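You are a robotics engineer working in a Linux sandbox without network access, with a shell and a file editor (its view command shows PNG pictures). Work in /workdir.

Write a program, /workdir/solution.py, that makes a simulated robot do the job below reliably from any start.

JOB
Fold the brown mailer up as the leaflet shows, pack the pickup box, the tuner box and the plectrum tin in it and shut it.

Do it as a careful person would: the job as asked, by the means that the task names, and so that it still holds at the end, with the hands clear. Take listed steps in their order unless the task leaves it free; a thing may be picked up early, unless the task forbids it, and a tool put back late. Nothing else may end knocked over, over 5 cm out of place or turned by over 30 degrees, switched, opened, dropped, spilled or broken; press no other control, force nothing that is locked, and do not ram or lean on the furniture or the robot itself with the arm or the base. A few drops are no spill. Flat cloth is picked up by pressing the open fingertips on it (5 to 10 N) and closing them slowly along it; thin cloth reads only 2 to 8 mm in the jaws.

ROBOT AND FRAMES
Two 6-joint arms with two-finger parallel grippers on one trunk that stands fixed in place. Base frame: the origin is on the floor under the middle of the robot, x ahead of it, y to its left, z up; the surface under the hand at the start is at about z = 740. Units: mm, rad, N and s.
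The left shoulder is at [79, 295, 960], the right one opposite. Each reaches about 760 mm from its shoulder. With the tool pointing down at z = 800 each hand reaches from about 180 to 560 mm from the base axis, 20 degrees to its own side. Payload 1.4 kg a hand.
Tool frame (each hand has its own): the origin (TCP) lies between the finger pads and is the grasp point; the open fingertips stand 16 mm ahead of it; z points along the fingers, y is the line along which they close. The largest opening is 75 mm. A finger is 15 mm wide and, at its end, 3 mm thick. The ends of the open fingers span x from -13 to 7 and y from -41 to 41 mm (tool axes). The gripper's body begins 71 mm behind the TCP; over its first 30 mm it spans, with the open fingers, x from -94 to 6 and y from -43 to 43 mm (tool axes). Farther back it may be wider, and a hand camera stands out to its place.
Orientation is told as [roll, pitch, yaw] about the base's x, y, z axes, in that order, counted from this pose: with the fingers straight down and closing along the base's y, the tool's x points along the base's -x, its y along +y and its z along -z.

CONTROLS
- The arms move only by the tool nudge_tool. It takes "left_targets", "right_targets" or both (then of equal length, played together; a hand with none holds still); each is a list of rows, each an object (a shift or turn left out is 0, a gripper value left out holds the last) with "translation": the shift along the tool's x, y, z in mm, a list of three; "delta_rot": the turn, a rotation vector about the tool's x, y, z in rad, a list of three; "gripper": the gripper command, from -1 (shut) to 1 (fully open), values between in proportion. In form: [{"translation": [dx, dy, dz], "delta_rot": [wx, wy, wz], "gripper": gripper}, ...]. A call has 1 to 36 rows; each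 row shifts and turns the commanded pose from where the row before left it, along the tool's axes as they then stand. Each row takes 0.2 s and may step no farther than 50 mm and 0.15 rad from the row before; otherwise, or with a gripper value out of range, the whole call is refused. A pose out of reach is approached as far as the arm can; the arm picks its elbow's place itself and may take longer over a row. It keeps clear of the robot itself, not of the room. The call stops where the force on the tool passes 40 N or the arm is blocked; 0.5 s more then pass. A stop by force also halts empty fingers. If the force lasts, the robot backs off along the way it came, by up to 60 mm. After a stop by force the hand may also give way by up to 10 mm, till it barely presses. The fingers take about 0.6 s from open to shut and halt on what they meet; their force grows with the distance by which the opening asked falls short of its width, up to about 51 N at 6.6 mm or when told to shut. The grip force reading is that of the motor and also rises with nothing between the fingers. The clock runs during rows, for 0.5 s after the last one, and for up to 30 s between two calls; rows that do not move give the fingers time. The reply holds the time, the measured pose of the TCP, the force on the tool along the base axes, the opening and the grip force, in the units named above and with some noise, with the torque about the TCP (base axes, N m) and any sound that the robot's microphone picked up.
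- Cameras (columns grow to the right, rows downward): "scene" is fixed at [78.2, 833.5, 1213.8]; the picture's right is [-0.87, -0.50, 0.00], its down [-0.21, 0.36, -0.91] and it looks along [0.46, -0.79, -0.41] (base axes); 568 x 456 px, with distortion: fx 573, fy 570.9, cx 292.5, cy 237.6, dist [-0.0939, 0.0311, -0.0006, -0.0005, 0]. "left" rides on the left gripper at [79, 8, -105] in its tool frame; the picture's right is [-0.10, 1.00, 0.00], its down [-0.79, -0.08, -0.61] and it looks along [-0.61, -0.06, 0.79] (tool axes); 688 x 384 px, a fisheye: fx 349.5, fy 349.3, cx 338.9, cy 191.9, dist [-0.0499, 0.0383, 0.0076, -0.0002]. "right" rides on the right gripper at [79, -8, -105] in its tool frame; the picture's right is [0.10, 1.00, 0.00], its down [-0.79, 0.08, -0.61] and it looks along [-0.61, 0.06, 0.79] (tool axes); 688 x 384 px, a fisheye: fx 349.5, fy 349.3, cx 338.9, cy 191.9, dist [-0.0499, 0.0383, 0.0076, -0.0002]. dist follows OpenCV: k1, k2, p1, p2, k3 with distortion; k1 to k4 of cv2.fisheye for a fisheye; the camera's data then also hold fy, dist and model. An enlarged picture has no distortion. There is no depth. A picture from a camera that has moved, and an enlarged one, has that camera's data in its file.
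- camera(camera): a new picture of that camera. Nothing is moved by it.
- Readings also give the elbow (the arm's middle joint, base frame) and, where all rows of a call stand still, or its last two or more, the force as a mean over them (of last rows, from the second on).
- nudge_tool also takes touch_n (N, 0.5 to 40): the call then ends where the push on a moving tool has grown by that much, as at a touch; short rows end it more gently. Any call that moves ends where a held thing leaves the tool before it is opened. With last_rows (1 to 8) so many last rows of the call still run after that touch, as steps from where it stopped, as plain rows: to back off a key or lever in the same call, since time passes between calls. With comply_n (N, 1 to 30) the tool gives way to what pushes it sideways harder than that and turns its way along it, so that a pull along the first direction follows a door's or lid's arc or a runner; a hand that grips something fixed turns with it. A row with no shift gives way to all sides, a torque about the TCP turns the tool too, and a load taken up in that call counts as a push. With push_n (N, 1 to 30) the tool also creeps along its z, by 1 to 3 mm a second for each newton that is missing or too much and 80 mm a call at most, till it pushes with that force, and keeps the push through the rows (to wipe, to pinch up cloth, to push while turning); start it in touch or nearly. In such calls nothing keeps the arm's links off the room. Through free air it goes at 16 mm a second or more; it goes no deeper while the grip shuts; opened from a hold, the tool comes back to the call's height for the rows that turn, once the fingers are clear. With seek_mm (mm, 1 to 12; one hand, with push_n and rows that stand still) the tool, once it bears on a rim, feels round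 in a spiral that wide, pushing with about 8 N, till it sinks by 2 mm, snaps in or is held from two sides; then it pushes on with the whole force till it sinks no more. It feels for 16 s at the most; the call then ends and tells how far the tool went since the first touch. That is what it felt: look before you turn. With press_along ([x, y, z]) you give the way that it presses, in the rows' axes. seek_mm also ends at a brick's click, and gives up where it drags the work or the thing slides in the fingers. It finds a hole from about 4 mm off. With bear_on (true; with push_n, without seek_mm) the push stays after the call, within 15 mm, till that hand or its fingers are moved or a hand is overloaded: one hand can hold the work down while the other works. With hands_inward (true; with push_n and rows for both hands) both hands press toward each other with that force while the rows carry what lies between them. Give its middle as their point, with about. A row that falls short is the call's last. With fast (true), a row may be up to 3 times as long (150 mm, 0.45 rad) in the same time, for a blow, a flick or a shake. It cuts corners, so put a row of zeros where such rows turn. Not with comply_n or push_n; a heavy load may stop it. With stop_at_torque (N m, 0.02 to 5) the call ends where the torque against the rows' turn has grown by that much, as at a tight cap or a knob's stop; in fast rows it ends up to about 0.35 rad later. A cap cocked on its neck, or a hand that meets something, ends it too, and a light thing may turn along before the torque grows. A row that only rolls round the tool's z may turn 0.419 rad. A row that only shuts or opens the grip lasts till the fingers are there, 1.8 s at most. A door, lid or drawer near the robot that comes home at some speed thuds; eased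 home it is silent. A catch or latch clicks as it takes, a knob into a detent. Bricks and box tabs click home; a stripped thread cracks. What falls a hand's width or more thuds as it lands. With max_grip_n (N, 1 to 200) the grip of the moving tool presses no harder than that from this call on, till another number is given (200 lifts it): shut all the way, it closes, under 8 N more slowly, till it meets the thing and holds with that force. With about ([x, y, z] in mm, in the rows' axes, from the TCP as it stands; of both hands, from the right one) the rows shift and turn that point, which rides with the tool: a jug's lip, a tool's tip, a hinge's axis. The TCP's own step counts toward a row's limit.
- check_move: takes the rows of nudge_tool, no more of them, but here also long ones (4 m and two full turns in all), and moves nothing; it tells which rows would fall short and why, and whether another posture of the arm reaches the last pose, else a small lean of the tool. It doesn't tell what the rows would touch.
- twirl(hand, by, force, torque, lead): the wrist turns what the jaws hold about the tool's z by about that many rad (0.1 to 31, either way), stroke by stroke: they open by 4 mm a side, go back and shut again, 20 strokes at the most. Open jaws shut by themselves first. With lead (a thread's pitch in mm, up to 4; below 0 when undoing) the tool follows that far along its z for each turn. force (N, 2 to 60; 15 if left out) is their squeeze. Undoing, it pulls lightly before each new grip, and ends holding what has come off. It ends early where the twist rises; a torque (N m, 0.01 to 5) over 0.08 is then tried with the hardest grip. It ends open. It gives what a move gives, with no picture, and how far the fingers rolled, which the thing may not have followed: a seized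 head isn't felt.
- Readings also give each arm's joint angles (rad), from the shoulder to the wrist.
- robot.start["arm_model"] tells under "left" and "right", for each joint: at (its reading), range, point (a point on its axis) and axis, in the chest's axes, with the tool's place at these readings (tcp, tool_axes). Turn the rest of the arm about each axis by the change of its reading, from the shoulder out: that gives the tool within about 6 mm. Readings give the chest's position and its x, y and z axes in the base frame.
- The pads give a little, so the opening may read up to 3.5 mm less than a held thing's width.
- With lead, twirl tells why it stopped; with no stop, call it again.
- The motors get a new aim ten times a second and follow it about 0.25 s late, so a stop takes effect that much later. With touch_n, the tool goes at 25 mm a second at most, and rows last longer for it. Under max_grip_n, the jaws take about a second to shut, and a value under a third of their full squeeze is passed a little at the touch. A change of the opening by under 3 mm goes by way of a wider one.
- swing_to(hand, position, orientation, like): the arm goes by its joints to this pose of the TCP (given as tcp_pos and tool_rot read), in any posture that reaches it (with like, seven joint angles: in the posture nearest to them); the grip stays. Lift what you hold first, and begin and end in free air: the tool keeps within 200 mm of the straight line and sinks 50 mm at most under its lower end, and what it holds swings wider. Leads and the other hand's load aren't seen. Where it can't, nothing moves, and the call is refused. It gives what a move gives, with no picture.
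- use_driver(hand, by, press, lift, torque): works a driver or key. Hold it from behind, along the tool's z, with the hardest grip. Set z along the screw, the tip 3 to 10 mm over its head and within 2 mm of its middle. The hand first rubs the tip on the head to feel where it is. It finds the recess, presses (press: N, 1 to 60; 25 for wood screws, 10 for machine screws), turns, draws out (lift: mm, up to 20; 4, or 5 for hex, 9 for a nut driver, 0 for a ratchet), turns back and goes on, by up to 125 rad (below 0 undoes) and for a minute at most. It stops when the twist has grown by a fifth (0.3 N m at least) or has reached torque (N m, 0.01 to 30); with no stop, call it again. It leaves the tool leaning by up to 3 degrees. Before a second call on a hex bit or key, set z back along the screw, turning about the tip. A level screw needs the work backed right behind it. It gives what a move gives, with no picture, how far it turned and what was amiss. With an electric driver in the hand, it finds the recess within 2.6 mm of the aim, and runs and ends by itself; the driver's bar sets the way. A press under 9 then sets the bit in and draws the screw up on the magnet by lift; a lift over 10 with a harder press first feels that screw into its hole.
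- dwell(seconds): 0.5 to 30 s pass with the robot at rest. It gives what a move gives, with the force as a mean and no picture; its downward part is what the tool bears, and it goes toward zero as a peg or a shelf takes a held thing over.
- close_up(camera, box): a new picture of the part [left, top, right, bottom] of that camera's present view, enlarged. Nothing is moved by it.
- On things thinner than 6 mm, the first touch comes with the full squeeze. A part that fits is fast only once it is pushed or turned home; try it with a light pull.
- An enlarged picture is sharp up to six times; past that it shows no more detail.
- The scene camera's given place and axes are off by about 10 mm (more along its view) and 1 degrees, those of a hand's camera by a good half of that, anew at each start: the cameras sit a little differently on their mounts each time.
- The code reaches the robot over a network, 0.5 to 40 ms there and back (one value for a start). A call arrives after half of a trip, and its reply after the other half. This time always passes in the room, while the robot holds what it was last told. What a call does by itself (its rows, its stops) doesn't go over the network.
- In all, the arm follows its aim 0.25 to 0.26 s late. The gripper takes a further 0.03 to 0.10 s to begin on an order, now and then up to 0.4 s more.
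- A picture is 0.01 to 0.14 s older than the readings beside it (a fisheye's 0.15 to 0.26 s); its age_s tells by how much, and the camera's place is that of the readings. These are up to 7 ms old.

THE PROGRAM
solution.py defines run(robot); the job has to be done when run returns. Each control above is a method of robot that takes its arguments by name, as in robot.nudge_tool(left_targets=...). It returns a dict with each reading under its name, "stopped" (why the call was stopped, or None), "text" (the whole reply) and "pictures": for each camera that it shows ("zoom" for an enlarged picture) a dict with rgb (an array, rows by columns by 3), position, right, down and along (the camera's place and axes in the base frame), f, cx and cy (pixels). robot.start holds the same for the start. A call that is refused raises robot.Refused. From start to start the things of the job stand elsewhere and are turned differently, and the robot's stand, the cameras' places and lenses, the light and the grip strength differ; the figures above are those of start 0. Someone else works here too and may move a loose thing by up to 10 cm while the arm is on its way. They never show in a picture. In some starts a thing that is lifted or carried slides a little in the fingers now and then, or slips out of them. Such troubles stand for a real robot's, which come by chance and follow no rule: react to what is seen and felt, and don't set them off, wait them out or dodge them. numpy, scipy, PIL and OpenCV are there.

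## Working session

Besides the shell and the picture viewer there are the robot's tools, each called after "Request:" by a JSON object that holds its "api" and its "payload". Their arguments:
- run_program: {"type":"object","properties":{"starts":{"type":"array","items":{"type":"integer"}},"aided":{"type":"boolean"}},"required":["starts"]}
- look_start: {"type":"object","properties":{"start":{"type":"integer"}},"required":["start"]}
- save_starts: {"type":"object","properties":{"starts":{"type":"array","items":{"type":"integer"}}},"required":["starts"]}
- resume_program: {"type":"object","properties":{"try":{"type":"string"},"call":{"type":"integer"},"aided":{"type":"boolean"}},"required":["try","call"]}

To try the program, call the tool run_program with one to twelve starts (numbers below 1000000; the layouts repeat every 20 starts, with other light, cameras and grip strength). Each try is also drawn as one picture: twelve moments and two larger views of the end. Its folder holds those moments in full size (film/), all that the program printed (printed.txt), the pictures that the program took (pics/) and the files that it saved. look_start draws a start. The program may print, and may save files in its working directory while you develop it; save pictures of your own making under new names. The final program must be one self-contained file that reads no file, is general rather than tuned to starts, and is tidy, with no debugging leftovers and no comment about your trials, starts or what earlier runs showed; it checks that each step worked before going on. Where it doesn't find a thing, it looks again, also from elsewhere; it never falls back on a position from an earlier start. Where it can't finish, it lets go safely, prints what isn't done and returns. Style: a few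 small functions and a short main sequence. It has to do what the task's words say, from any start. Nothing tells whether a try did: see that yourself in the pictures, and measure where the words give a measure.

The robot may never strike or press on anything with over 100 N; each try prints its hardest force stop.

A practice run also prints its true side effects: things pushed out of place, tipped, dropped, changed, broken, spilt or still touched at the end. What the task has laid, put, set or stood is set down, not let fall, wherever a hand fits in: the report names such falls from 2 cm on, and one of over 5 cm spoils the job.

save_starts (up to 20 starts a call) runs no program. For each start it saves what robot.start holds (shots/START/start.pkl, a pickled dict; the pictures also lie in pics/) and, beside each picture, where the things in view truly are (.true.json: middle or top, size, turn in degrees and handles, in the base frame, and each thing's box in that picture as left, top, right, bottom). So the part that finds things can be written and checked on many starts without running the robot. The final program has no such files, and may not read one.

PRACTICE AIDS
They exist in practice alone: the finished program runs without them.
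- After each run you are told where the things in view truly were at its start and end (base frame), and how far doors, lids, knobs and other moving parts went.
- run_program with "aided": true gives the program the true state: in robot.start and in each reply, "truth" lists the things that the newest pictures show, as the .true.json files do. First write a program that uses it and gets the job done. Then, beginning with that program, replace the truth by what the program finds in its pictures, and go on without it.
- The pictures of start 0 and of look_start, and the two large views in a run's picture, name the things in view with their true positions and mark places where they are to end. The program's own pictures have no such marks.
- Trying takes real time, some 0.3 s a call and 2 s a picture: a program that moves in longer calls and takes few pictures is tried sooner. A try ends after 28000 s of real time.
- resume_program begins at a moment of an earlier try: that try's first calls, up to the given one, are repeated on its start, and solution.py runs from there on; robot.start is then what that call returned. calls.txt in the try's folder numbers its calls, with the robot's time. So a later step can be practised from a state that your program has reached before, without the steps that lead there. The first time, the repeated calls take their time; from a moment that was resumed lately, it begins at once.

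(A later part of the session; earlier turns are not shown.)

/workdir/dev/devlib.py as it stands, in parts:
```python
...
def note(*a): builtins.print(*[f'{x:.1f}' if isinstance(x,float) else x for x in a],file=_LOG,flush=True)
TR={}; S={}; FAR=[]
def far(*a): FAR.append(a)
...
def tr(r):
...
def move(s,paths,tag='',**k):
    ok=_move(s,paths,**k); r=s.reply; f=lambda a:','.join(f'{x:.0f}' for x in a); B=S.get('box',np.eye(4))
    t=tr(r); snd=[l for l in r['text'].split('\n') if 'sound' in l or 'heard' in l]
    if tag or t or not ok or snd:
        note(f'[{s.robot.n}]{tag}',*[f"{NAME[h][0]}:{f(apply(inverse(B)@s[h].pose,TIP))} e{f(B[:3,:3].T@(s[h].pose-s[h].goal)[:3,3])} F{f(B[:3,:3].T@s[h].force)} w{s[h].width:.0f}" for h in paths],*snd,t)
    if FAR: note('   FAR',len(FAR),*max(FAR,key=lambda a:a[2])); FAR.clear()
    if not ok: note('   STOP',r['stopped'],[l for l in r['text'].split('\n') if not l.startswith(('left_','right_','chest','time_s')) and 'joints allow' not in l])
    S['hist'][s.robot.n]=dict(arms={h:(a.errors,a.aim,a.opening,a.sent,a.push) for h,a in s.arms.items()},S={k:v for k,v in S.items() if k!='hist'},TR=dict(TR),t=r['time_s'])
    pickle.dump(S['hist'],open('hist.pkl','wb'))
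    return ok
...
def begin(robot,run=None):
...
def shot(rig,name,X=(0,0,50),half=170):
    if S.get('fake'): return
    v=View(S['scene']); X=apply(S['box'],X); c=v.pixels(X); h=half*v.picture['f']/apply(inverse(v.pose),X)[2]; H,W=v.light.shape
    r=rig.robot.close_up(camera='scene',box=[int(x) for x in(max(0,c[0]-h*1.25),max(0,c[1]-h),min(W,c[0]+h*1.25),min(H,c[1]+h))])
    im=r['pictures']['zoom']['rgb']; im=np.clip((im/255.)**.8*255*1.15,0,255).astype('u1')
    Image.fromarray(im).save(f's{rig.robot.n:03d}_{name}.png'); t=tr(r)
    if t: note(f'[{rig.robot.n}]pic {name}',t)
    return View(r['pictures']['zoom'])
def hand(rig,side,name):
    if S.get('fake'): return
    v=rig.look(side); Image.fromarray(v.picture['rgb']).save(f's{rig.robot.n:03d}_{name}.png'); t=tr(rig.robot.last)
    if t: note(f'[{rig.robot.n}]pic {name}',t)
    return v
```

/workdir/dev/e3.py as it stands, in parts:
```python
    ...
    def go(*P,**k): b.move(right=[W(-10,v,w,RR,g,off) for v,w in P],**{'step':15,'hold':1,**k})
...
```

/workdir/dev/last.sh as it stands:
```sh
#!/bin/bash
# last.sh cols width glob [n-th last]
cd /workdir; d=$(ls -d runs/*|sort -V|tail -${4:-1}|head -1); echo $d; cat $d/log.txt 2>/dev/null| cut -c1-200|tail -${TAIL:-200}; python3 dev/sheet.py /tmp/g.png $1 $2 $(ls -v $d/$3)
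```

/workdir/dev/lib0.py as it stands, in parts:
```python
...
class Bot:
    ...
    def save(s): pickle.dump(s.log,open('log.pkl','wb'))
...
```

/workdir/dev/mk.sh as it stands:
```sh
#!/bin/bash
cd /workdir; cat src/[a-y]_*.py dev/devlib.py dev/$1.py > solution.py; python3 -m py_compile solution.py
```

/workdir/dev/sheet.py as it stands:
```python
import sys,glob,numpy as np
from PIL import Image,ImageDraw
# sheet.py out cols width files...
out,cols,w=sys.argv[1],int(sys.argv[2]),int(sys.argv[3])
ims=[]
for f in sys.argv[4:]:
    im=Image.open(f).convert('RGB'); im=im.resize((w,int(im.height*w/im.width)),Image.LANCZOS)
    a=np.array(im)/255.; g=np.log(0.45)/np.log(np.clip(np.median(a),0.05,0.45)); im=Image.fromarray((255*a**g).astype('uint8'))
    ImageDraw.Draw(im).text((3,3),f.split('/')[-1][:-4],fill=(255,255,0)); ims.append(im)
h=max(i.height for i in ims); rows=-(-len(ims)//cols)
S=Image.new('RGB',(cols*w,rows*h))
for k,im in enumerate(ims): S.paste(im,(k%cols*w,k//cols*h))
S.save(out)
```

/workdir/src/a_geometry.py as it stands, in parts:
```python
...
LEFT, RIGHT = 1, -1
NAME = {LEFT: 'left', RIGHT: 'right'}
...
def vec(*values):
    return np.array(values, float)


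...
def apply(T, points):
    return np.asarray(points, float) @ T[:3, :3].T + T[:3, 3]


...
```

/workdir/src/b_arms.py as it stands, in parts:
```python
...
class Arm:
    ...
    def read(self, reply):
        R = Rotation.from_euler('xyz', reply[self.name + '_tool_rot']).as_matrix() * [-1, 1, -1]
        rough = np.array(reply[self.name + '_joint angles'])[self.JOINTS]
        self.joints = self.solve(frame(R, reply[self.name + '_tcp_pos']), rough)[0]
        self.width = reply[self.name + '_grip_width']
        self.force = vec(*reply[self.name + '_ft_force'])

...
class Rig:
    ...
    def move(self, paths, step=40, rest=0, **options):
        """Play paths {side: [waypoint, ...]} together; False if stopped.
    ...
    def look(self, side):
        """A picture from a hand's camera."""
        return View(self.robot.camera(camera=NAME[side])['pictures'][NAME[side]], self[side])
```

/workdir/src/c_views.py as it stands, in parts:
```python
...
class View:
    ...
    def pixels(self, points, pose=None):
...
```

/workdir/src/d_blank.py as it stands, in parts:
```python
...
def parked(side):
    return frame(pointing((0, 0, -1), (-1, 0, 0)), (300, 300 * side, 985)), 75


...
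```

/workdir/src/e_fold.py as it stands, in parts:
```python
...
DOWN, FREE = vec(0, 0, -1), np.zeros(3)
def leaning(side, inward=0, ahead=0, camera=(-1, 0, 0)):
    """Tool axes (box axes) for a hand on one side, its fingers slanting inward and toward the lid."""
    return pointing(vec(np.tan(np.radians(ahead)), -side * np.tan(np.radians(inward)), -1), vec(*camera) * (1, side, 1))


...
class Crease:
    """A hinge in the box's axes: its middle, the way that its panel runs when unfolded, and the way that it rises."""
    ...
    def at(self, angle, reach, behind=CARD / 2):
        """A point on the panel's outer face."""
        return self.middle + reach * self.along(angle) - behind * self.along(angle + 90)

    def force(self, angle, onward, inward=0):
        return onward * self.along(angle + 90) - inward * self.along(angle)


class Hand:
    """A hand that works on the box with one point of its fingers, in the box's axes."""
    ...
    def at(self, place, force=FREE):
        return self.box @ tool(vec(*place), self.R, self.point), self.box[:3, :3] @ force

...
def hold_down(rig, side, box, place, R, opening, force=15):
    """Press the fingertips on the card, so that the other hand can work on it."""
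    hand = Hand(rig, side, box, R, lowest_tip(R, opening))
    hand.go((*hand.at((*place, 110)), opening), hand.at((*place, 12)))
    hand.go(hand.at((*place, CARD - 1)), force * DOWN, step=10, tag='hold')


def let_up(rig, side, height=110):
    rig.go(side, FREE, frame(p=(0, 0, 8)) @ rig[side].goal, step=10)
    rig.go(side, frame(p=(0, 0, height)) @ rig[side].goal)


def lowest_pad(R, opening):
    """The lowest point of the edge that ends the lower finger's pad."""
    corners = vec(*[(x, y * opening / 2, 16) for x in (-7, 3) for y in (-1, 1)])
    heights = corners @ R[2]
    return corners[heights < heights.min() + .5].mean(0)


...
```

View /tmp/g.png

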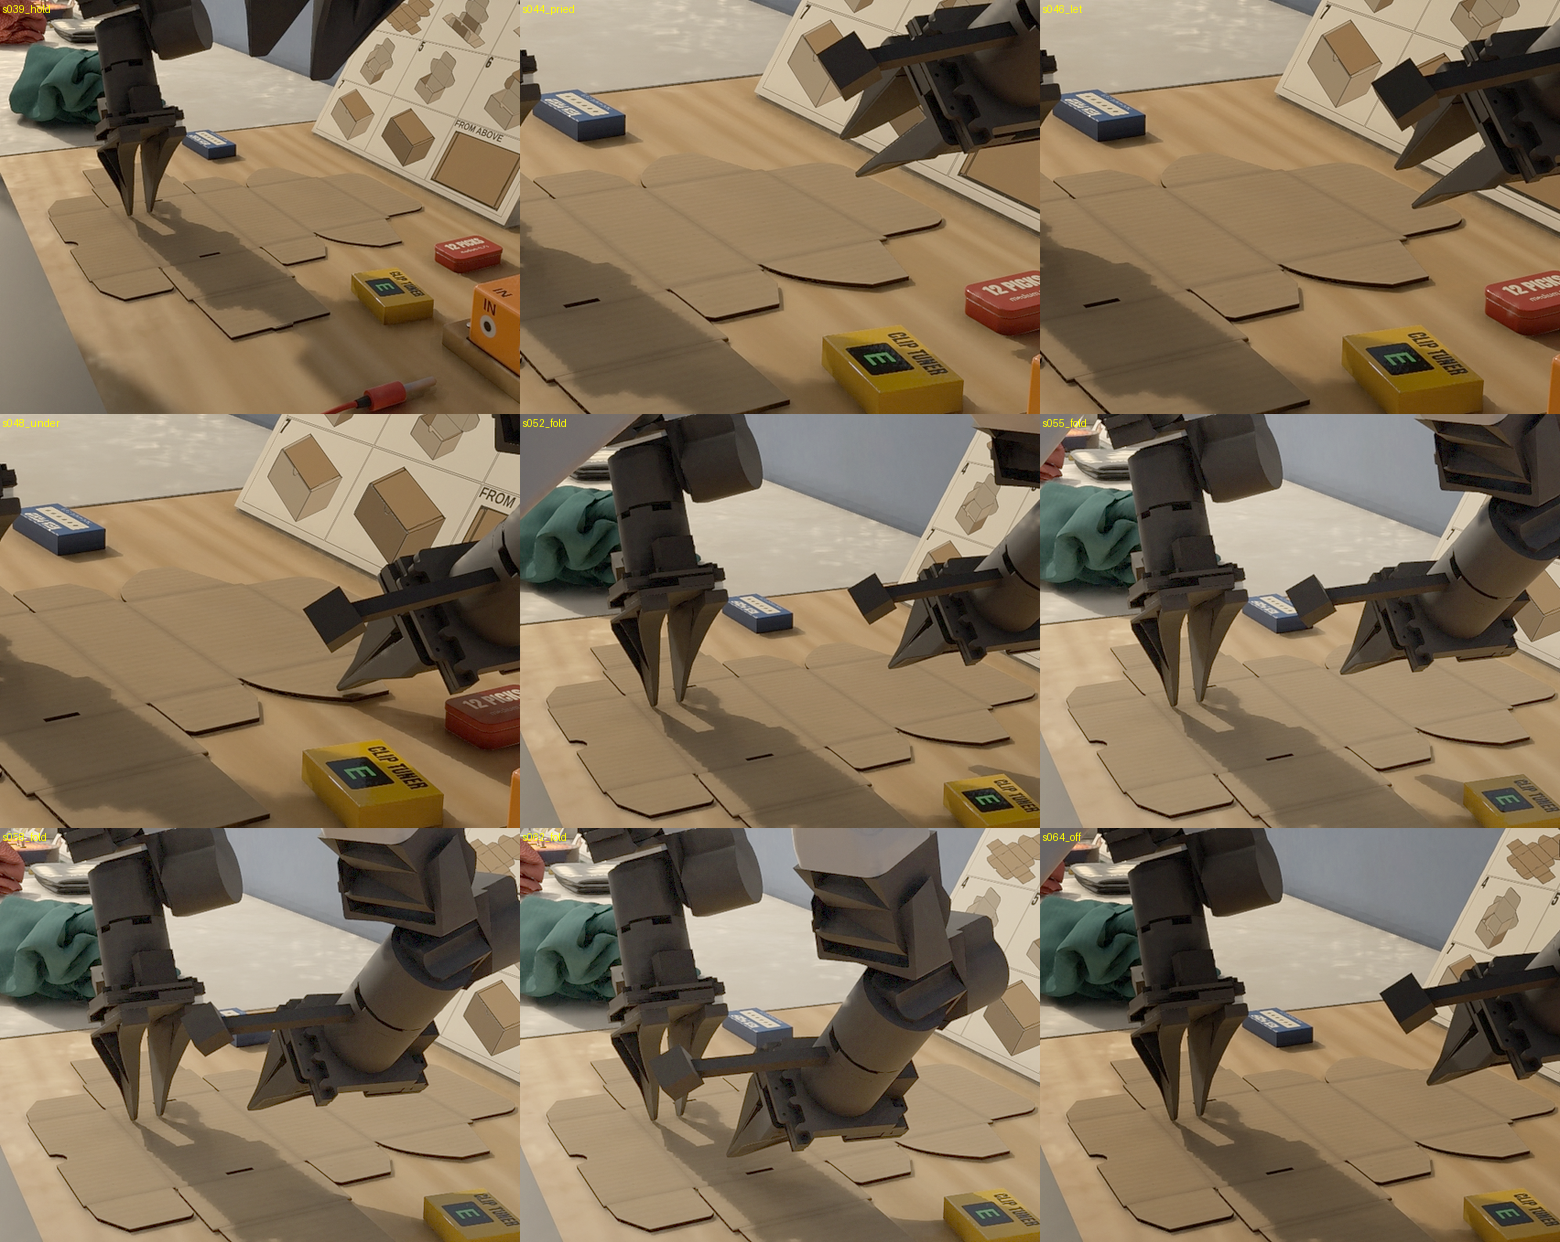

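```bash
cd /workdir && cat dev/e3.py; head -20 runs/011_start4/log.txt | cut -c1-200; cat > dev/e11.py <<'E'
def run(robot):
    rig=begin(robot,'014_start4'); B=S['box']; s=RIGHT
    hold_down(rig,-s,B,(30,-s*45),leaning(-s,25,0,(0,1,0)),20)
    R = leaning(s, 45, 0); hand, inward = Hand(rig, s, B, R, lowest_pad(R, 22)), vec(0, -s, 0)
    edge=vec(175,s*135.5,0); start = edge - 8 * inward
    def t(tag,*p,**k): hand.go(*p,tag=tag,**k); note('     ',hand.place)
    t('above',(*hand.at(start + (0, 0, 70)), 22), hand.at(start + (0, 0, 10)))
    shot(rig,'a',edge,70)
    t('down',hand.at(start), 5 * DOWN, step=8)
    t('down2',hand.at(start,10*DOWN),step=8)
    t('down3',hand.at(start,5*DOWN),step=8)
    for f in (0,2,4,6): t(f'in{f}',hand.at(edge,5*DOWN+f*inward),step=4)
    shot(rig,'b',edge,70)
    for f in (3,1,0): t(f'up{f}',hand.at(edge,f*DOWN+6*inward),step=4)
    for w in (2,4,7,10,14,18,24,30,40): t(f'w{w}',hand.at(edge+(0,0,w),6*inward),step=4)
    shot(rig,'c',edge,70)
E
dev/mk.sh e11 && python3 dev/fake.py 014_start4 36
```

```text
def run(robot):
    b=Bot(robot); resume(b,'010_start4',52)
    B=rz(2); c=np.array([351,21,740.]); w0=-5
    def W(u,v,w,R,g=None,off=(0,0,16)): # tip pose
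        R=B@R; return (c+B@[u,v,w]-R@off,R,g)
    RR,g,off=rx(45)@R0,0,(0,0,16)
    def go(*P,**k): b.move(right=[W(-10,v,w,RR,g,off) for v,w in P],**{'step':15,'hold':1,**k})
    def wait(t): b.r=robot.dwell(seconds=t); b.n+=1; b.show(f'wait{t}')
    def arc(a0,a1,r=58): return [(-88-r*np.cos(t),w0+r*np.sin(t)) for t in np.radians(np.linspace(a0,a1,int(abs(a1-a0)/15)+2))]
    zoom(b,c+B@[0,-100,50],130,'a0')
    b.move(left=[W(0,70,20,rx(-20)@rz(-20)@R0),W(0,82,20,rx(-35)@rz(-20)@R0),W(0,82,-25,rx(-35)@rz(-20)@R0)])
    for k in range(2):
        go(*arc(60,150),tag='fold'); go(*arc(150,45),tag='back')
    go(*arc(60,150),tag='fold'); wait(30); go(*arc(150,45),tag='back')
    go(*arc(60,150),tag='fold'); RR=rx(30)@R0; go(*arc(150,175),tag='fold');go(*arc(175,190),tag='fold'); zoom(b,c+B@[0,-100,50],130,'a1')
    go(*arc(190,150)); RR=rx(45)@R0; go(*arc(150,60),tag='back')
    zoom(b,c+B@[0,-100,50],130,'a2')
    go((-170,100)); RR=R0; go((-170,170),(-50,170),(-50,110),tag='over')
    for a in [70,50,30,10]:
        RR=R0
        go(*arc(110,a,110),tag=f'rev{a}'); go(*arc(a,110,110),tag='rel')
    zoom(b,c+B@[0,-100,50],130,f'c')
    b.save()
[55] l:e3,-4,26 F-2,5,13 w0  rwt=8.2 riw=7.6 row=71.8 @352,19,741,2,0
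[56]fold r:e-2,-3,9 F-1,-3,3 w0  rwt=8.2 row=140.4 riw=7.6 @352,19,741,2,0
[57]back r:e1,-1,1 F-0,1,1 w0  rwt=8.2 row=76.5 riw=7.6 @352,19,741,2,0
[58]fold r:e-2,-3,8 F-2,-6,6 w0  row=141.0 rwt=8.1 riw=7.6 @352,19,741,2,0
[59]back r:e2,1,4 F0,-0,1 w0  rwt=8.1 row=79.0 riw=7.6 @352,19,741,2,0
[60]fold r:e-0,-4,9 F-2,-4,5 w0  row=140.4 rwt=8.1 riw=7.6 @352,19,741,2,0
[61]wait30 r:e-0,-4,9 F-1,-4,4 w0  row=140.5 rwt=8.1 riw=7.6 @352,18,741,2,0
[62]back r:e-0,-1,1 F1,-1,1 w0  rwt=8.1 row=83.3 riw=7.6 @352,18,741,2,0
[63]fold r:e-1,-4,8 F-2,-5,5 w0  row=140.6 rwt=8.1 riw=7.6 @352,18,741,2,0
[64]fold r:e-0,-10,30 F-3,-13,19 w0  rwt=8.1 row=142.4 riw=7.6 @352,18,741,2,0
[65]fold r:e-0,-9,43 F-3,-16,25 w0  rwt=8.1 row=142.8 riw=7.6 @352,18,741,2,0
[67] r:e-0,-4,9 F2,-3,4 w0  rwt=8.1 row=140.6 riw=7.5 @352,18,741,2,0
[68]back r:e0,-1,2 F-0,0,1 w0  rwt=8.1 row=84.5 riw=7.5 @352,18,741,2,0
[70] r:e-1,1,1 F0,1,-1 w0  riw=7.5 rwt=8.1 row=84.5 @352,18,741,2,0
[71]over r:e1,0,3 F1,0,0 w0  riw=7.5 rwt=8.1 row=84.5 @352,18,741,2,0
[72]rev70 r:e-1,1,0 F1,1,-0 w0  riw=6.3 rwt=6.7 row=62.0 @353,18,741,2,0
[73]rel r:e0,-2,2 F-0,-1,-0 w0  riw=6.3 rwt=6.7 row=65.9 @353,18,741,2,0
[74]rev50 r:e-1,2,0 F0,-0,-0 w0  riw=6.2 rwt=6.4 row=43.1 @353,18,741,2,0
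[75]rel r:e-1,-2,3 F-1,-0,-1 w0  riw=6.2 rwt=6.4 row=64.6 @353,18,741,2,0
[76]rev30 r:e1,2,2 F1,1,-0 w0  riw=5.7 rwt=5.8 row=24.1 @353,17,741,2,0
dry run done       [ 169.6 -108.8   51.6]
```

Request:
{"api": "resume_program", "payload": {"try": "014_start4", "call": 36, "aided": true}}

```text
start 4: the program ran to its end; ended at 92 s after 25 calls; force stops 0; side effects: parts mailer is still touched; picture: runs/023_start4/film.png
truly, at the start (base frame, mm): brown mailer middle [350.0, 23.0, 741.0], turned -88.0 degrees; pickup box middle [485.0, 279.0, 749.0], turned 94.0 degrees; brown mailer inside top [354.0, 23.0, 743.0], turned -88.0 degrees; tuner box middle [460.0, -209.0, 748.0], turned -97.0 degrees; plectrum tin middle [578.0, -170.0, 748.0], turned 2.0 degrees; brown mailer right inner wall middle [355.0, -173.0, 741.0], turned to -0.0 degrees (shut 90.0, open 0.0); brown mailer right wall top middle [354.0, -137.0, 741.0], turned to -0.0 degrees (shut 90.0, open 0.0); brown mailer right outer wall middle [353.0, -99.0, 741.0], turned to -0.0 degrees (shut 90.0, open 0.0); red plug middle [383.0, -325.0, 747.0], turned -90.0 degrees; brown mailer right front ear middle [269.0, -87.0, 741.0], turned to -0.0 degrees (shut 90.0, open 0.0); brown mailer right back ear middle [437.0, -82.0, 741.0], turned to 0.0 degrees (shut 90.0, open 0.0); brown mailer left front ear middle [263.0, 128.0, 741.0], turned to -0.0 degrees (shut 90.0, open 0.0); red patch lead middle [284.0, -355.0, 743.0]; brown mailer front wall middle [265.0, 21.0, 741.0], turned to 0.0 degrees (shut 90.0, open 0.0); red plug middle [383.0, -385.0, 747.0], turned -90.0 degrees; brown mailer left outer wall middle [346.0, 146.0, 741.0], turned to -0.0 degrees (shut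 90.0, open 0.0)
truly, at the end (base frame, mm): brown mailer middle [350.0, 23.0, 741.0], turned -88.0 degrees; pickup box middle [485.0, 279.0, 749.0], turned 94.0 degrees; brown mailer inside top [354.0, 23.0, 743.0], turned -88.0 degrees; tuner box middle [460.0, -209.0, 748.0], turned -97.0 degrees; plectrum tin middle [578.0, -170.0, 748.0], turned 2.0 degrees; brown mailer right lid wing middle [523.0, -73.0, 742.0], turned to -0.0 degrees (shut 90.0, open 0.0); brown mailer back wall middle [436.0, 26.0, 741.0], turned to 0.0 degrees (shut 90.0, open 0.0); brown mailer left outer wall middle [346.0, 146.0, 742.0], turned to 0.0 degrees (shut 90.0, open 0.0); brown mailer left back ear middle [430.0, 134.0, 741.0], turned to 0.0 degrees (shut 90.0, open 0.0); brown mailer right back ear middle [438.0, -81.0, 742.0], turned to 0.0 degrees (shut 90.0, open 0.0); brown mailer left wall top middle [345.0, 183.0, 742.0], turned to -0.0 degrees (shut 90.0, open 0.0); brown mailer front wall middle [265.0, 20.0, 742.0], turned to 0.0 degrees (shut 90.0, open 0.0); brown mailer left front ear middle [262.0, 128.0, 742.0], turned to 0.0 degrees (shut 90.0, open 0.0); brown mailer lid middle [520.0, 29.0, 742.0], turned to 0.2 degrees (shut 90.0, open 0.0); brown mailer left lid wing middle [515.0, 131.0, 742.0], turned to 0.0 degrees (shut 90.0, open 0.0); brown mailer left inner wall middle [343.0, 219.0, 742.0], turned to -0.0 degrees (shut 90.0, open 0.0)
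truly, parts that move: brown mailer right inner wall turns from 90 (shut) to 0 (open) degrees: -0 at the start, -0 to -0 on the way, -0 at the end; brown mailer right wall top turns from 90 (shut) to 0 (open) degrees: -0 at the start, -0 to -0 on the way, -0 at the end; brown mailer right outer wall turns from 90 (shut) to 0 (open) degrees: -0 at the start, -0 to -0 on the way, 0 at the end; brown mailer right front ear turns from 90 (shut) to 0 (open) degrees: -0 at the start, -0 to -0 on the way, -0 at the end; brown mailer right back ear turns from 90 (shut) to 0 (open) degrees: 0 at the start, 0 to 0 on the way, 0 at the end; brown mailer left front ear turns from 90 (shut) to 0 (open) degrees: -0 at the start, -0 to -0 on the way, 0 at the end; brown mailer front wall turns from 90 (shut) to 0 (open) degrees: 0 at the start, 0 to 0 on the way, 0 at the end; brown mailer left outer wall turns from 90 (shut) to 0 (open) degrees: -0 at the start, -0 to -0 on the way, 0 at the end
```

```bash
cd /workdir && dev/last.sh 3 520 's[0-9]*.png' | sed -z 's/\n      / /g'
```

```text
runs/023_start4
resumed 36
[38]hold l:30,47,5 e-0,4,2 F-1,1,16 w20 
[39]above r:176,-136,21 e3,0,3 F-0,0,1 w22  [ 178.2 -143.4   13.5]
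[41]down r:175,-137,9 e2,-1,1 F-2,0,6 w22  [ 177.3 -145.     0.9]
[42]down2 r:175,-138,7 e2,-2,-1 F3,-0,11 w22  [ 177.3 -145.5   -0.6]
[43]down3 r:176,-137,9 e2,-1,1 F4,-1,6 w22  [ 177.6 -144.3    1.3]
[44]in0 r:175,-136,9 e2,-8,1 F-1,-3,6 w22  [ 177.1 -143.8    0.9]
[45]in2 r:175,-134,10 e2,-7,2 F1,-5,5 w22  [ 177.2 -142.3    2.1]
[46]in4 r:175,-133,10 e2,-5,2 F2,-5,5 w22  [ 177.4 -140.8    2.2]
[47]in6 r:174,-124,10 e1,3,2 F1,-4,4 w22  [ 176.1 -132.1    2.3]
[49]up3 r:174,-124,11 e1,4,3 F2,-4,1 w22  [ 176.4 -131.3    3.4]
[50]up1 r:175,-123,11 e2,4,3 F-6,-5,2 w22  [ 176.7 -130.9    3.5]
[51]up0 r:175,-123,12 e2,5,4 F4,-4,-1 w22  [ 177.4 -130.6    4.2]
[52]w2 r:175,-123,12 e2,5,2 F3,-4,-1 w22  [ 177.4 -130.5    4.3]
[53]w4 r:175,-123,13 e2,5,1 F4,-3,-0 w22  [ 177.5 -130.5    4.7]
[54]w7 r:175,-123,14 e2,5,-1 F1,-4,-1 w22 rlw=2 [ 177.6 -130.6    6.5]
[55]w10 r:175,-122,18 e2,5,0 F2,-4,-1 w22 rlw=6 [ 177.6 -130.    10.5]
[56]w14 r:175,-122,20 e2,6,-2 F-1,-4,0 w22 rlw=7 [ 177.6 -129.6   12.2]
[57]w18 r:175,-122,24 e2,6,-2 F4,-3,-0 w22 rlw=9 [ 177.3 -129.4   16.6]
[58]w24 r:175,-121,30 e2,7,-2 F2,-4,-2 w22 rlw=13 bw=2 [ 177.  -128.5   22.5]
[59]w30 r:174,-121,36 e1,7,-2 F4,-4,-1 w22  [ 176.1 -128.1   27.9]
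[60]w40 r:167,-103,53 e-6,24,5 F-1,-0,-1 w22 rlw=-0 bw=0 [ 168.8 -110.    45.1]
```

View /tmp/g.png

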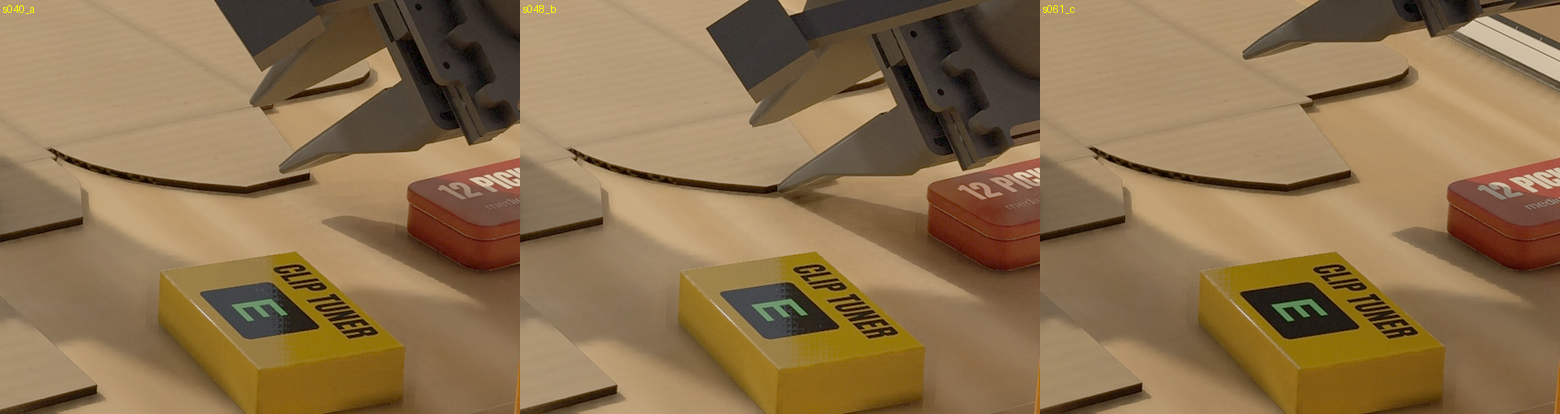

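```bash
cd /workdir && cat >> dev/devlib.py <<'E'
def now(name):
    t=TR.get(name); return t['now'] if t else np.nan
def peek(rig,side):
    if not S.get('fake'): rig.look(side); tr(rig.robot.last)
E
cat > dev/e12.py <<'E'
def trial(rig,s,B,u,name,tilt,push,op=30,step=10):
    R = leaning(s, tilt, 0); hand, inward = Hand(rig, s, B, R, lowest_pad(R, op)), vec(0, -s, 0)
    c=Crease((u,s*85,1.5),(0,s,0)); edge=vec(u,s*132,0); start = edge - 8 * inward
    hand.go((*hand.at(start + (0, 0, 70)), op), hand.at(start + (0, 0, 10))); peek(rig,s)
    hand.go(hand.at(start), 5 * DOWN, step=8); p0=hand.place
    hand.go(hand.at(edge,5*DOWN+3*inward),hand.at(edge,4*DOWN+(push+2)*inward),step=5); p1=hand.place
    out=[]; QUIET[0]=1
    for a in (5,10,20,30,40,50,60):
        hand.go(hand.at(c.at(a,47,0),c.force(a,0,push)),step=step); out.append(round(now(name)) if not S.get('fake') else 0)
    hand.go(hand.at(c.at(60,47,0)),hand.at(c.at(60,47,0)+(0,s*30,10)),hand.at(c.at(60,47,0)+(0,s*30,90))); QUIET[0]=0
    note('TRIAL',name,'tilt',tilt,'push',push,p0,p1,out,'rest',now(name))
def run(robot):
    rig=begin(robot,'014_start4'); B=S['box']
    for s,(a,b) in ((RIGHT,((10,4),(20,4))),(LEFT,((30,4),(20,8)))):
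        hold_down(rig,-s,B,(0,-s*45),leaning(-s,25,0,(0,1,0)),20)
        trial(rig,s,B,80,NAME[s]+' back ear',*a)
        trial(rig,s,B,-72,NAME[s]+' front ear',*b)
        let_up(rig,-s)
E
python3 - <<'E'
p='/workdir/dev/devlib.py'; s=open(p).read()
s=s.replace("if tag or t or not ok or snd:","if tag or (t and not QUIET[0]) or not ok or snd:").replace("TR={}; S={};","QUIET=[0]; TR={}; S={};")
open(p,'w').write(s)
E
dev/mk.sh e12 && python3 dev/fake.py 014_start4 36
```

```text
dry run done TRIAL left front ear tilt 20 p
```

Request:
{"api": "resume_program", "payload": {"try": "014_start4", "call": 36, "aided": true}}

```text
start 4: the program ran to its end; ended at 131 s after 56 calls; force stops 1, the hardest at 40 N; side effects: none; picture: runs/024_start4/film.png
truly, at the start (base frame, mm): brown mailer middle [350.0, 23.0, 741.0], turned -88.0 degrees; pickup box middle [485.0, 279.0, 749.0], turned 94.0 degrees; brown mailer inside top [354.0, 23.0, 743.0], turned -88.0 degrees; tuner box middle [460.0, -209.0, 748.0], turned -97.0 degrees; plectrum tin middle [578.0, -170.0, 748.0], turned 2.0 degrees; brown mailer right inner wall middle [355.0, -173.0, 741.0], turned to -0.0 degrees (shut 90.0, open 0.0); brown mailer right wall top middle [354.0, -137.0, 741.0], turned to -0.0 degrees (shut 90.0, open 0.0); brown mailer right outer wall middle [353.0, -99.0, 741.0], turned to -0.0 degrees (shut 90.0, open 0.0); red plug middle [383.0, -325.0, 747.0], turned -90.0 degrees; brown mailer right front ear middle [269.0, -87.0, 741.0], turned to -0.0 degrees (shut 90.0, open 0.0); brown mailer right back ear middle [437.0, -82.0, 741.0], turned to 0.0 degrees (shut 90.0, open 0.0); brown mailer left front ear middle [263.0, 128.0, 741.0],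 turned to -0.0 degrees (shut 90.0, open 0.0); red patch lead middle [284.0, -355.0, 743.0]; brown mailer front wall middle [265.0, 21.0, 741.0], turned to 0.0 degrees (shut 90.0, open 0.0); red plug middle [383.0, -385.0, 747.0], turned -90.0 degrees; brown mailer left outer wall middle [346.0, 146.0, 741.0], turned to -0.0 degrees (shut 90.0, open 0.0)
truly, at the end (base frame, mm): brown mailer middle [355.0, 6.0, 742.0], turned -87.0 degrees; pickup box middle [485.0, 279.0, 749.0], turned 94.0 degrees; brown mailer inside top [359.0, 6.0, 743.0], turned -87.0 degrees; tuner box middle [460.0, -209.0, 748.0], turned -97.0 degrees; plectrum tin middle [578.0, -170.0, 748.0], turned 2.0 degrees; brown mailer left front ear middle [266.0, 109.0, 742.0], turned to 0.0 degrees (shut 90.0, open 0.0); brown mailer left wall top middle [346.0, 166.0, 742.0], turned to 0.0 degrees (shut 90.0, open 0.0); brown mailer left outer wall middle [349.0, 128.0, 742.0], turned to 0.1 degrees (shut 90.0, open 0.0); brown mailer left inner wall middle [344.0, 202.0, 742.0], turned to 0.0 degrees (shut 90.0, open 0.0); brown mailer back wall middle [441.0, 11.0, 742.0], turned to -0.0 degrees (shut 90.0, open 0.0); brown mailer front wall middle [270.0, 1.0, 742.0], turned to 0.1 degrees (shut 90.0, open 0.0); brown mailer right outer wall middle [362.0, -116.0, 742.0], turned to -0.0 degrees (shut 90.0, open 0.0); brown mailer right back ear middle [445.0, -97.0, 742.0], turned to 0.1 degrees (shut 90.0, open 0.0); brown mailer left back ear middle [433.0, 118.0, 742.0], turned to 0.1 degrees (shut 90.0, open 0.0); brown mailer right front ear middle [278.0, -106.0, 742.0], turned to 1.0 degrees (shut 90.0, open 0.0); brown mailer right wall top middle [364.0, -154.0, 742.0], turned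 to 0.0 degrees (shut 90.0, open 0.0)
truly, parts that move: brown mailer right inner wall turns from 90 (shut) to 0 (open) degrees: -0 at the start, -0 to -0 on the way, 0 at the end; brown mailer right wall top turns from 90 (shut) to 0 (open) degrees: -0 at the start, -0 to -0 on the way, 0 at the end; brown mailer right outer wall turns from 90 (shut) to 0 (open) degrees: -0 at the start, -0 to -0 on the way, -0 at the end; brown mailer right front ear turns from 90 (shut) to 0 (open) degrees: -0 at the start, -0 to 3 on the way, 1 at the end; brown mailer right back ear turns from 90 (shut) to 0 (open) degrees: 0 at the start, 0 to 4.4 on the way, 0.1 at the end; brown mailer left front ear turns from 90 (shut) to 0 (open) degrees: -0 at the start, -0 to -0 on the way, 0 at the end; brown mailer front wall turns from 90 (shut) to 0 (open) degrees: 0 at the start, 0 to 0.1 on the way, 0.1 at the end; brown mailer left outer wall turns from 90 (shut) to 0 (open) degrees: -0 at the start, -0 to 0.1 on the way, 0.1 at the end
```

```bash
cd /workdir && cat runs/024_start4/log.txt | cut -c1-200
```

```text
resumed 36
[38]hold l:0,46,5 e0,4,2 F0,1,17 w20 
TRIAL right back ear tilt 10 push 4 [  81.3 -140.2   -0.7] [  82.1 -128.5    0.5] [1, 4, 0, 0, 0, 0, 0] rest -0.0
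TRIAL right front ear tilt 20 push 4 [ -73.9 -145.7   -0.8] [ -70.8 -131.1   -0.1] [3, 1, 1, 1, 1, 1, 1] rest 1.0
[65] r:22,-24,81 e0,0,0 F-0,-3,10 w20 
   STOP None ['right hand out of reach, approached as far as the arm can: row 16 (row 16: the arm would meet the other arm; short by 32.0 mm and 0.0 rad)']
[66]hold r:22,-24,81 e0,0,0 F-1,-4,10 w20 
   STOP None ['right hand out of reach, approached as far as the arm can: row 1 (row 1: the arm would meet the other arm; short by 9.0 mm and 0.017 rad)']
[70] l:77,117,11 e0,0,0 F1,0,-0 w30 bm@350,20,742,2,0
   STOP stopped in row 5 (left hand): the force on the tool passed its limit at 40 N (the readings are from after the stop); the commanded pose is now the measured one ['stops so far: 1, the hardest a
TRIAL left back ear tilt 30 push 4 [ 80.5 141.3   1.3] [ 79.4 129.8   3. ] [0, 0, 0, 0, 0, 0, 0] rest 0.1
[82] l:-59,83,17 e14,-33,11 F-1,1,2 w30 bm@355,6,742,3,0
TRIAL left front ear tilt 20 push 8 [-71.  139.9   1.7] [-56.4  96.   10.5] [0, 0, 0, 0, 0, 0, 0] rest 0.0
```

```bash
cd /workdir && cat >> dev/devlib.py <<'E'
def tipshot(rig,side,name,c=None,half=22):
    if S.get('fake'): return
    if c is None:
        v=rig.look(side); c=v.pixels(apply(rig[side].pose,S['tip']))
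    r=rig.robot.close_up(camera=NAME[side],box=[int(x) for x in(c[0]-half*1.8,c[1]-half,c[0]+half*1.8,c[1]+half)]); tr(r)
    Image.fromarray(r['pictures']['zoom']['rgb']).save(f's{rig.robot.n:03d}_{name}.png'); return c
E
cat > dev/e12.py <<'E'
def run(robot):
    rig=begin(robot,'014_start4'); B=S['box']; s=RIGHT; u=80; op=30; push=6; name='right back ear'
    hold_down(rig,-s,B,(0,-s*45),leaning(-s,25,0,(0,1,0)),20)
    R = leaning(s, 22, 0); hand, inward = Hand(rig, s, B, R, lowest_pad(R, op)), vec(0, -s, 0); S['tip']=hand.point
    c=Crease((u,s*85,1.5),(0,s,0)); edge=vec(u,s*132,0); start = edge - 8 * inward
    hand.go((*hand.at(start + (0, 0, 70)), op), hand.at(start + (0, 0, 10)))
    hand.go(hand.at(start), 5 * DOWN, step=8); px=tipshot(rig,s,'down',half=35)
    hand.go(hand.at(edge,5*DOWN+3*inward),hand.at(edge,4*DOWN+(push+1)*inward),step=5); tipshot(rig,s,'bite',px,35); note(hand.place)
    for a in (0,3,6,9,12,16,20):
        hand.go(hand.at(c.at(a,47,0),c.force(a,0,push)),step=10,tag=f'a{a}'); tipshot(rig,s,f'a{a}',px,35); note('     ',hand.place,now(name))
E
dev/mk.sh e12 && python3 dev/fake.py 014_start4 36
```

```text
dry run done       [  80.1 -103.6   21.1] 0
```

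Request:
{"api": "resume_program", "payload": {"try": "014_start4", "call": 36, "aided": true}}

```text
start 4: the program ran to its end; ended at 85 s after 22 calls; force stops 0; side effects: parts mailer is still touched; picture: runs/025_start4/film.png
truly, at the start (base frame, mm): brown mailer middle [350.0, 23.0, 741.0], turned -88.0 degrees; pickup box middle [485.0, 279.0, 749.0], turned 94.0 degrees; brown mailer inside top [354.0, 23.0, 743.0], turned -88.0 degrees; tuner box middle [460.0, -209.0, 748.0], turned -97.0 degrees; plectrum tin middle [578.0, -170.0, 748.0], turned 2.0 degrees; brown mailer right inner wall middle [355.0, -173.0, 741.0], turned to -0.0 degrees (shut 90.0, open 0.0); brown mailer right wall top middle [354.0, -137.0, 741.0], turned to -0.0 degrees (shut 90.0, open 0.0); brown mailer right outer wall middle [353.0, -99.0, 741.0], turned to -0.0 degrees (shut 90.0, open 0.0); red plug middle [383.0, -325.0, 747.0], turned -90.0 degrees; brown mailer right front ear middle [269.0, -87.0, 741.0], turned to -0.0 degrees (shut 90.0, open 0.0); brown mailer right back ear middle [437.0, -82.0, 741.0], turned to 0.0 degrees (shut 90.0, open 0.0); brown mailer left front ear middle [263.0, 128.0, 741.0], turned to -0.0 degrees (shut 90.0, open 0.0); red patch lead middle [284.0, -355.0, 743.0]; brown mailer front wall middle [265.0, 21.0, 741.0], turned to 0.0 degrees (shut 90.0, open 0.0); red plug middle [383.0, -385.0, 747.0], turned -90.0 degrees; brown mailer left outer wall middle [346.0, 146.0, 741.0], turned to -0.0 degrees (shut 90.0, open 0.0)
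truly, at the end (base frame, mm): brown mailer middle [350.0, 23.0, 741.0], turned -88.0 degrees; pickup box middle [485.0, 279.0, 749.0], turned 94.0 degrees; brown mailer inside top [354.0, 24.0, 743.0], turned -88.0 degrees; tuner box middle [460.0, -209.0, 748.0], turned -97.0 degrees; plectrum tin middle [578.0, -170.0, 748.0], turned 2.0 degrees; brown mailer right back ear middle [438.0, -81.0, 742.0], turned to 0.9 degrees (shut 90.0, open 0.0); brown mailer left outer wall middle [346.0, 146.0, 741.0], turned to 0.0 degrees (shut 90.0, open 0.0); brown mailer right outer wall middle [354.0, -99.0, 742.0], turned to 0.0 degrees (shut 90.0, open 0.0); brown mailer right lid wing middle [522.0, -73.0, 742.0], turned to -0.0 degrees (shut 90.0, open 0.0); brown mailer back wall middle [436.0, 26.0, 741.0], turned to 0.0 degrees (shut 90.0, open 0.0); brown mailer front wall middle [265.0, 21.0, 742.0], turned to 0.0 degrees (shut 90.0, open 0.0); brown mailer left back ear middle [430.0, 134.0, 741.0], turned to 0.0 degrees (shut 90.0, open 0.0); brown mailer left front ear middle [262.0, 128.0, 742.0], turned to 0.0 degrees (shut 90.0, open 0.0); brown mailer right wall top middle [355.0, -136.0, 742.0], turned to -0.0 degrees (shut 90.0, open 0.0); brown mailer left wall top middle [345.0, 183.0, 742.0], turned to -0.0 degrees (shut 90.0, open 0.0); brown mailer right inner wall middle [356.0, -173.0, 742.0], turned to -0.0 degrees (shut 90.0, open 0.0)
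truly, parts that move: brown mailer right inner wall turns from 90 (shut) to 0 (open) degrees: -0 at the start, -0 to -0 on the way, -0 at the end; brown mailer right wall top turns from 90 (shut) to 0 (open) degrees: -0 at the start, -0 to -0 on the way, -0 at the end; brown mailer right outer wall turns from 90 (shut) to 0 (open) degrees: -0 at the start, -0 to -0 on the way, 0 at the end; brown mailer right front ear turns from 90 (shut) to 0 (open) degrees: -0 at the start, -0 to -0 on the way, -0 at the end; brown mailer right back ear turns from 90 (shut) to 0 (open) degrees: 0 at the start, 0 to 4 on the way, 0.9 at the end; brown mailer left front ear turns from 90 (shut) to 0 (open) degrees: -0 at the start, -0 to -0 on the way, 0 at the end; brown mailer front wall turns from 90 (shut) to 0 (open) degrees: 0 at the start, 0 to 0 on the way, 0 at the end; brown mailer left outer wall turns from 90 (shut) to 0 (open) degrees: -0 at the start, -0 to -0 on the way, 0 at the end
```

```bash
cd /workdir && dev/last.sh 3 520 's[0-9]*.png' | sed -z 's/\n      / /g'
```

```text
runs/025_start4
resumed 36
[38]hold l:-0,45,5 e-0,2,2 F1,2,17 w20 
[  81.9 -127.8    1.1]
[45]a0 r:80,-114,9 e2,4,1 F3,-4,-2 w30  [  82.4 -128.1    2.8] 1.0
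[47]a3 r:80,-114,8 e2,4,-1 F1,-4,-0 w30  [  82.2 -128.1    2.4] 0.9
[49]a6 r:80,-114,11 e2,4,-1 F4,-4,-1 w30 rbe=4 [  82.3 -127.6    5.3] 3.9
[51]a9 r:80,-114,11 e2,4,-4 F1,-4,-1 w30  [  82.1 -127.7    5.2] 4.0
[53]a12 r:76,-97,18 e-2,20,0 F-0,1,-1 w30 rbe=1 [  78.2 -110.    11.2] 0.9
[55]a16 r:77,-92,22 e-1,23,2 F-1,-1,0 w30  [  79.2 -105.    15.7] 0.9
[57]a20 r:77,-91,25 e-1,23,1 F-3,-1,0 w30  [  79.3 -104.8   18.1] 0.9
```

View /tmp/g.png

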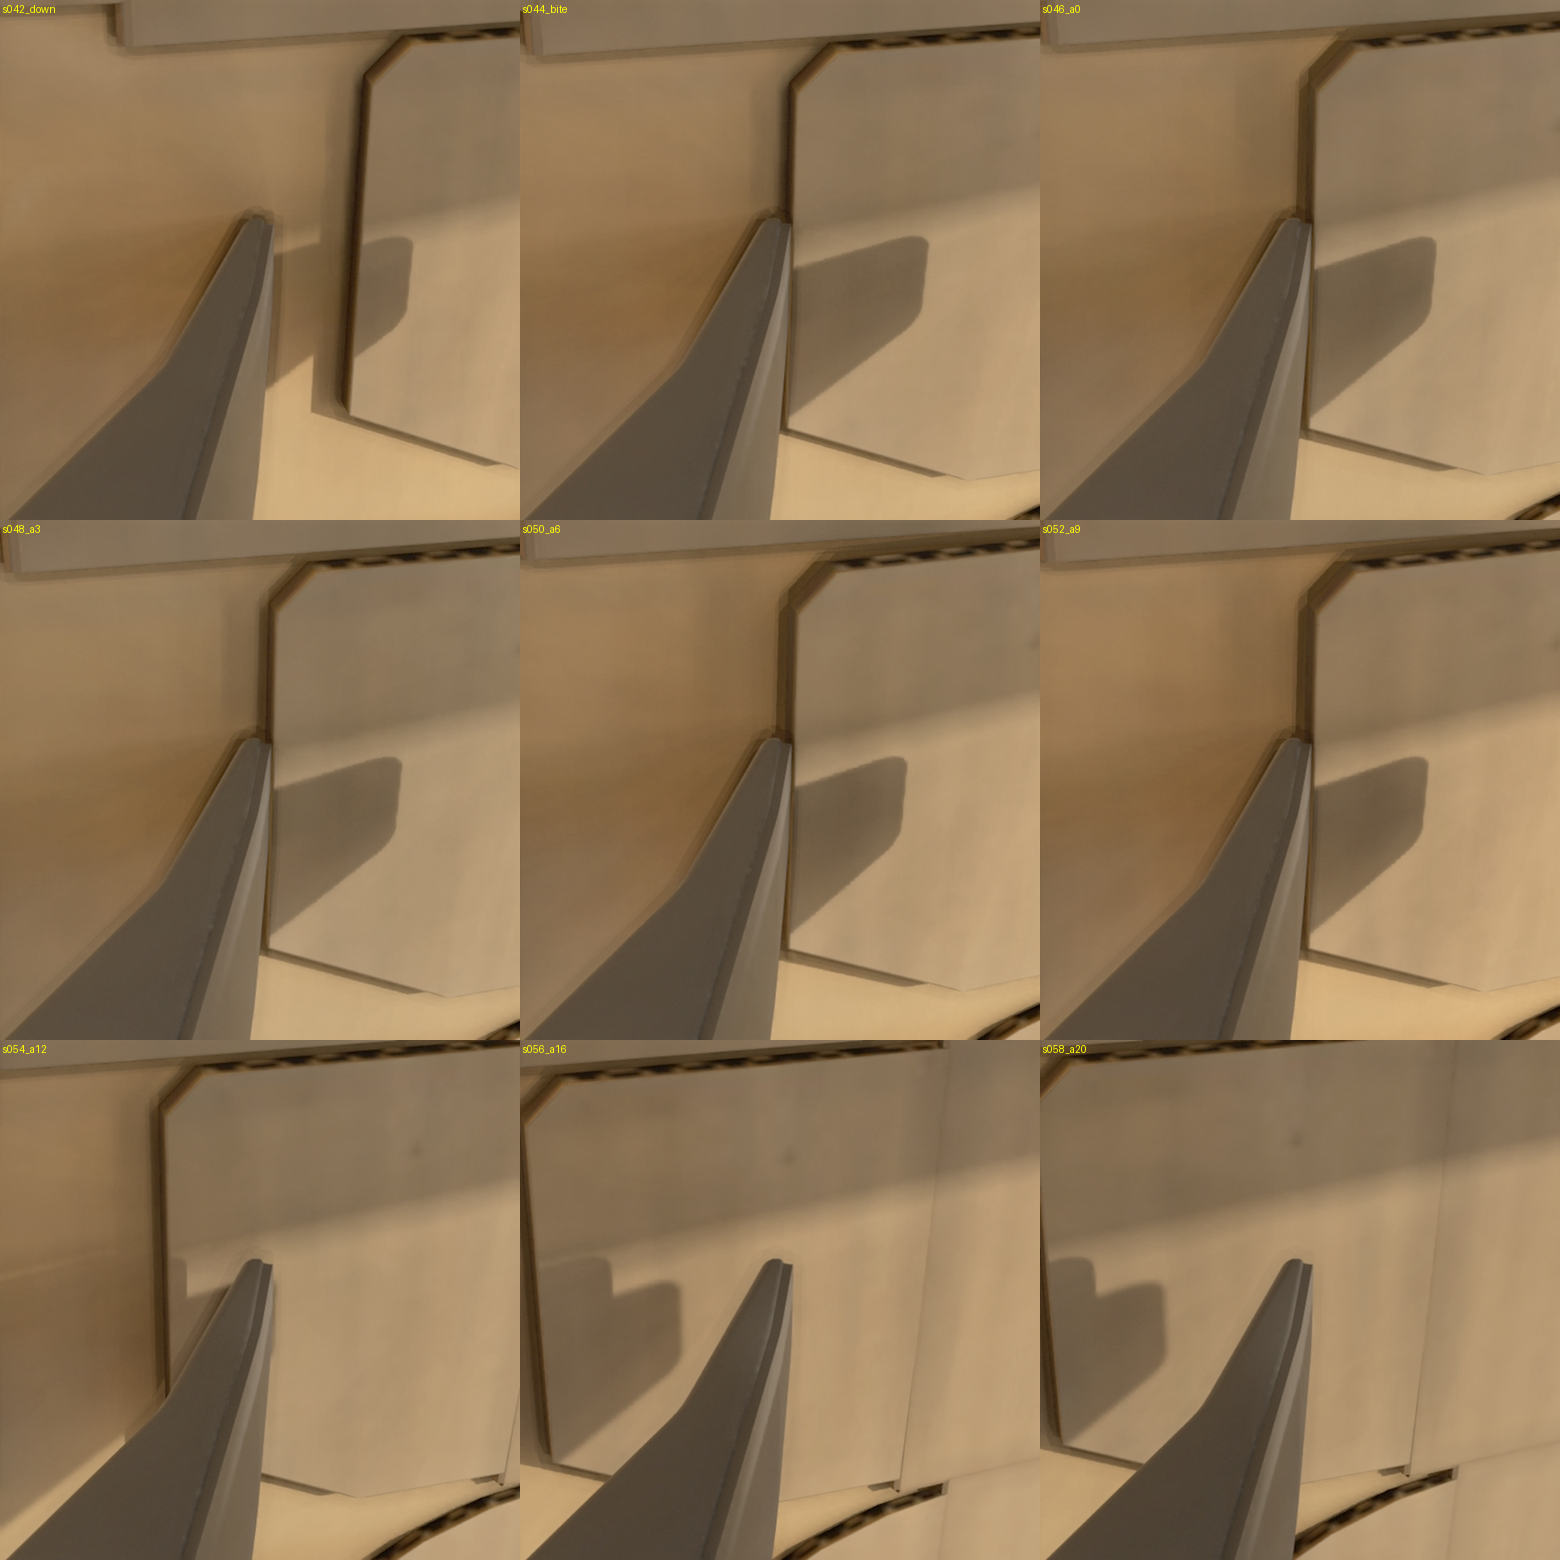

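```bash
cd /workdir && cat > dev/e12.py <<'E'
def trial(rig,s,B,u,name,tilt,push,op=30,step=10):
    R = leaning(s, tilt, 0); hand, inward = Hand(rig, s, B, R, lowest_pad(R, op)), vec(0, -s, 0)
    c=Crease((u,s*85,1.5),(0,s,0)); edge=vec(u,s*132,0); start = edge - 6 * inward
    hand.go((*hand.at(start + (0, 0, 70)), op), hand.at(start + (0, 0, 10))); peek(rig,s)
    hand.go(hand.at(start), 5 * DOWN, step=8); p0=hand.place
    hand.go(hand.at(edge,5*DOWN+3*inward),hand.at(edge,4*DOWN+(push+1)*inward),step=5); p1=hand.place
    out=[]; QUIET[0]=1
    for a in (5,10,20,30,40,50):
        hand.go(hand.at(c.at(a,47,0),c.force(a,1,push)),step=step); out.append(round(now(name)) if not S.get('fake') else 0)
        if not S.get('fake') and a>=20 and now(name)<a/3: break
    hand.go(FREE,hand.at(c.at(60,47,0)+(0,s*30,10)),hand.at(c.at(60,47,0)+(0,s*30,90))); QUIET[0]=0
    note('TRIAL',name,'tilt',tilt,'push',push,p0,p1,out,'rest',now(name))
def run(robot):
    rig=begin(robot,'014_start4'); B=S['box']
    for s,(a,b) in ((RIGHT,((22,12),(45,12))),(LEFT,((45,8),(33,10)))):
        hold_down(rig,-s,B,(0,-s*45),leaning(-s,25,0,(0,1,0)),20,22)
        trial(rig,s,B,80,NAME[s]+' back ear',*a)
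        trial(rig,s,B,-66,NAME[s]+' front ear',*b)
        let_up(rig,-s); rig.move({h:[parked(h)] for h in NAME})
E
dev/mk.sh e12 && python3 dev/fake.py 014_start4 36
```

```text
dry run done TRIAL left front ear tilt 33 p
```

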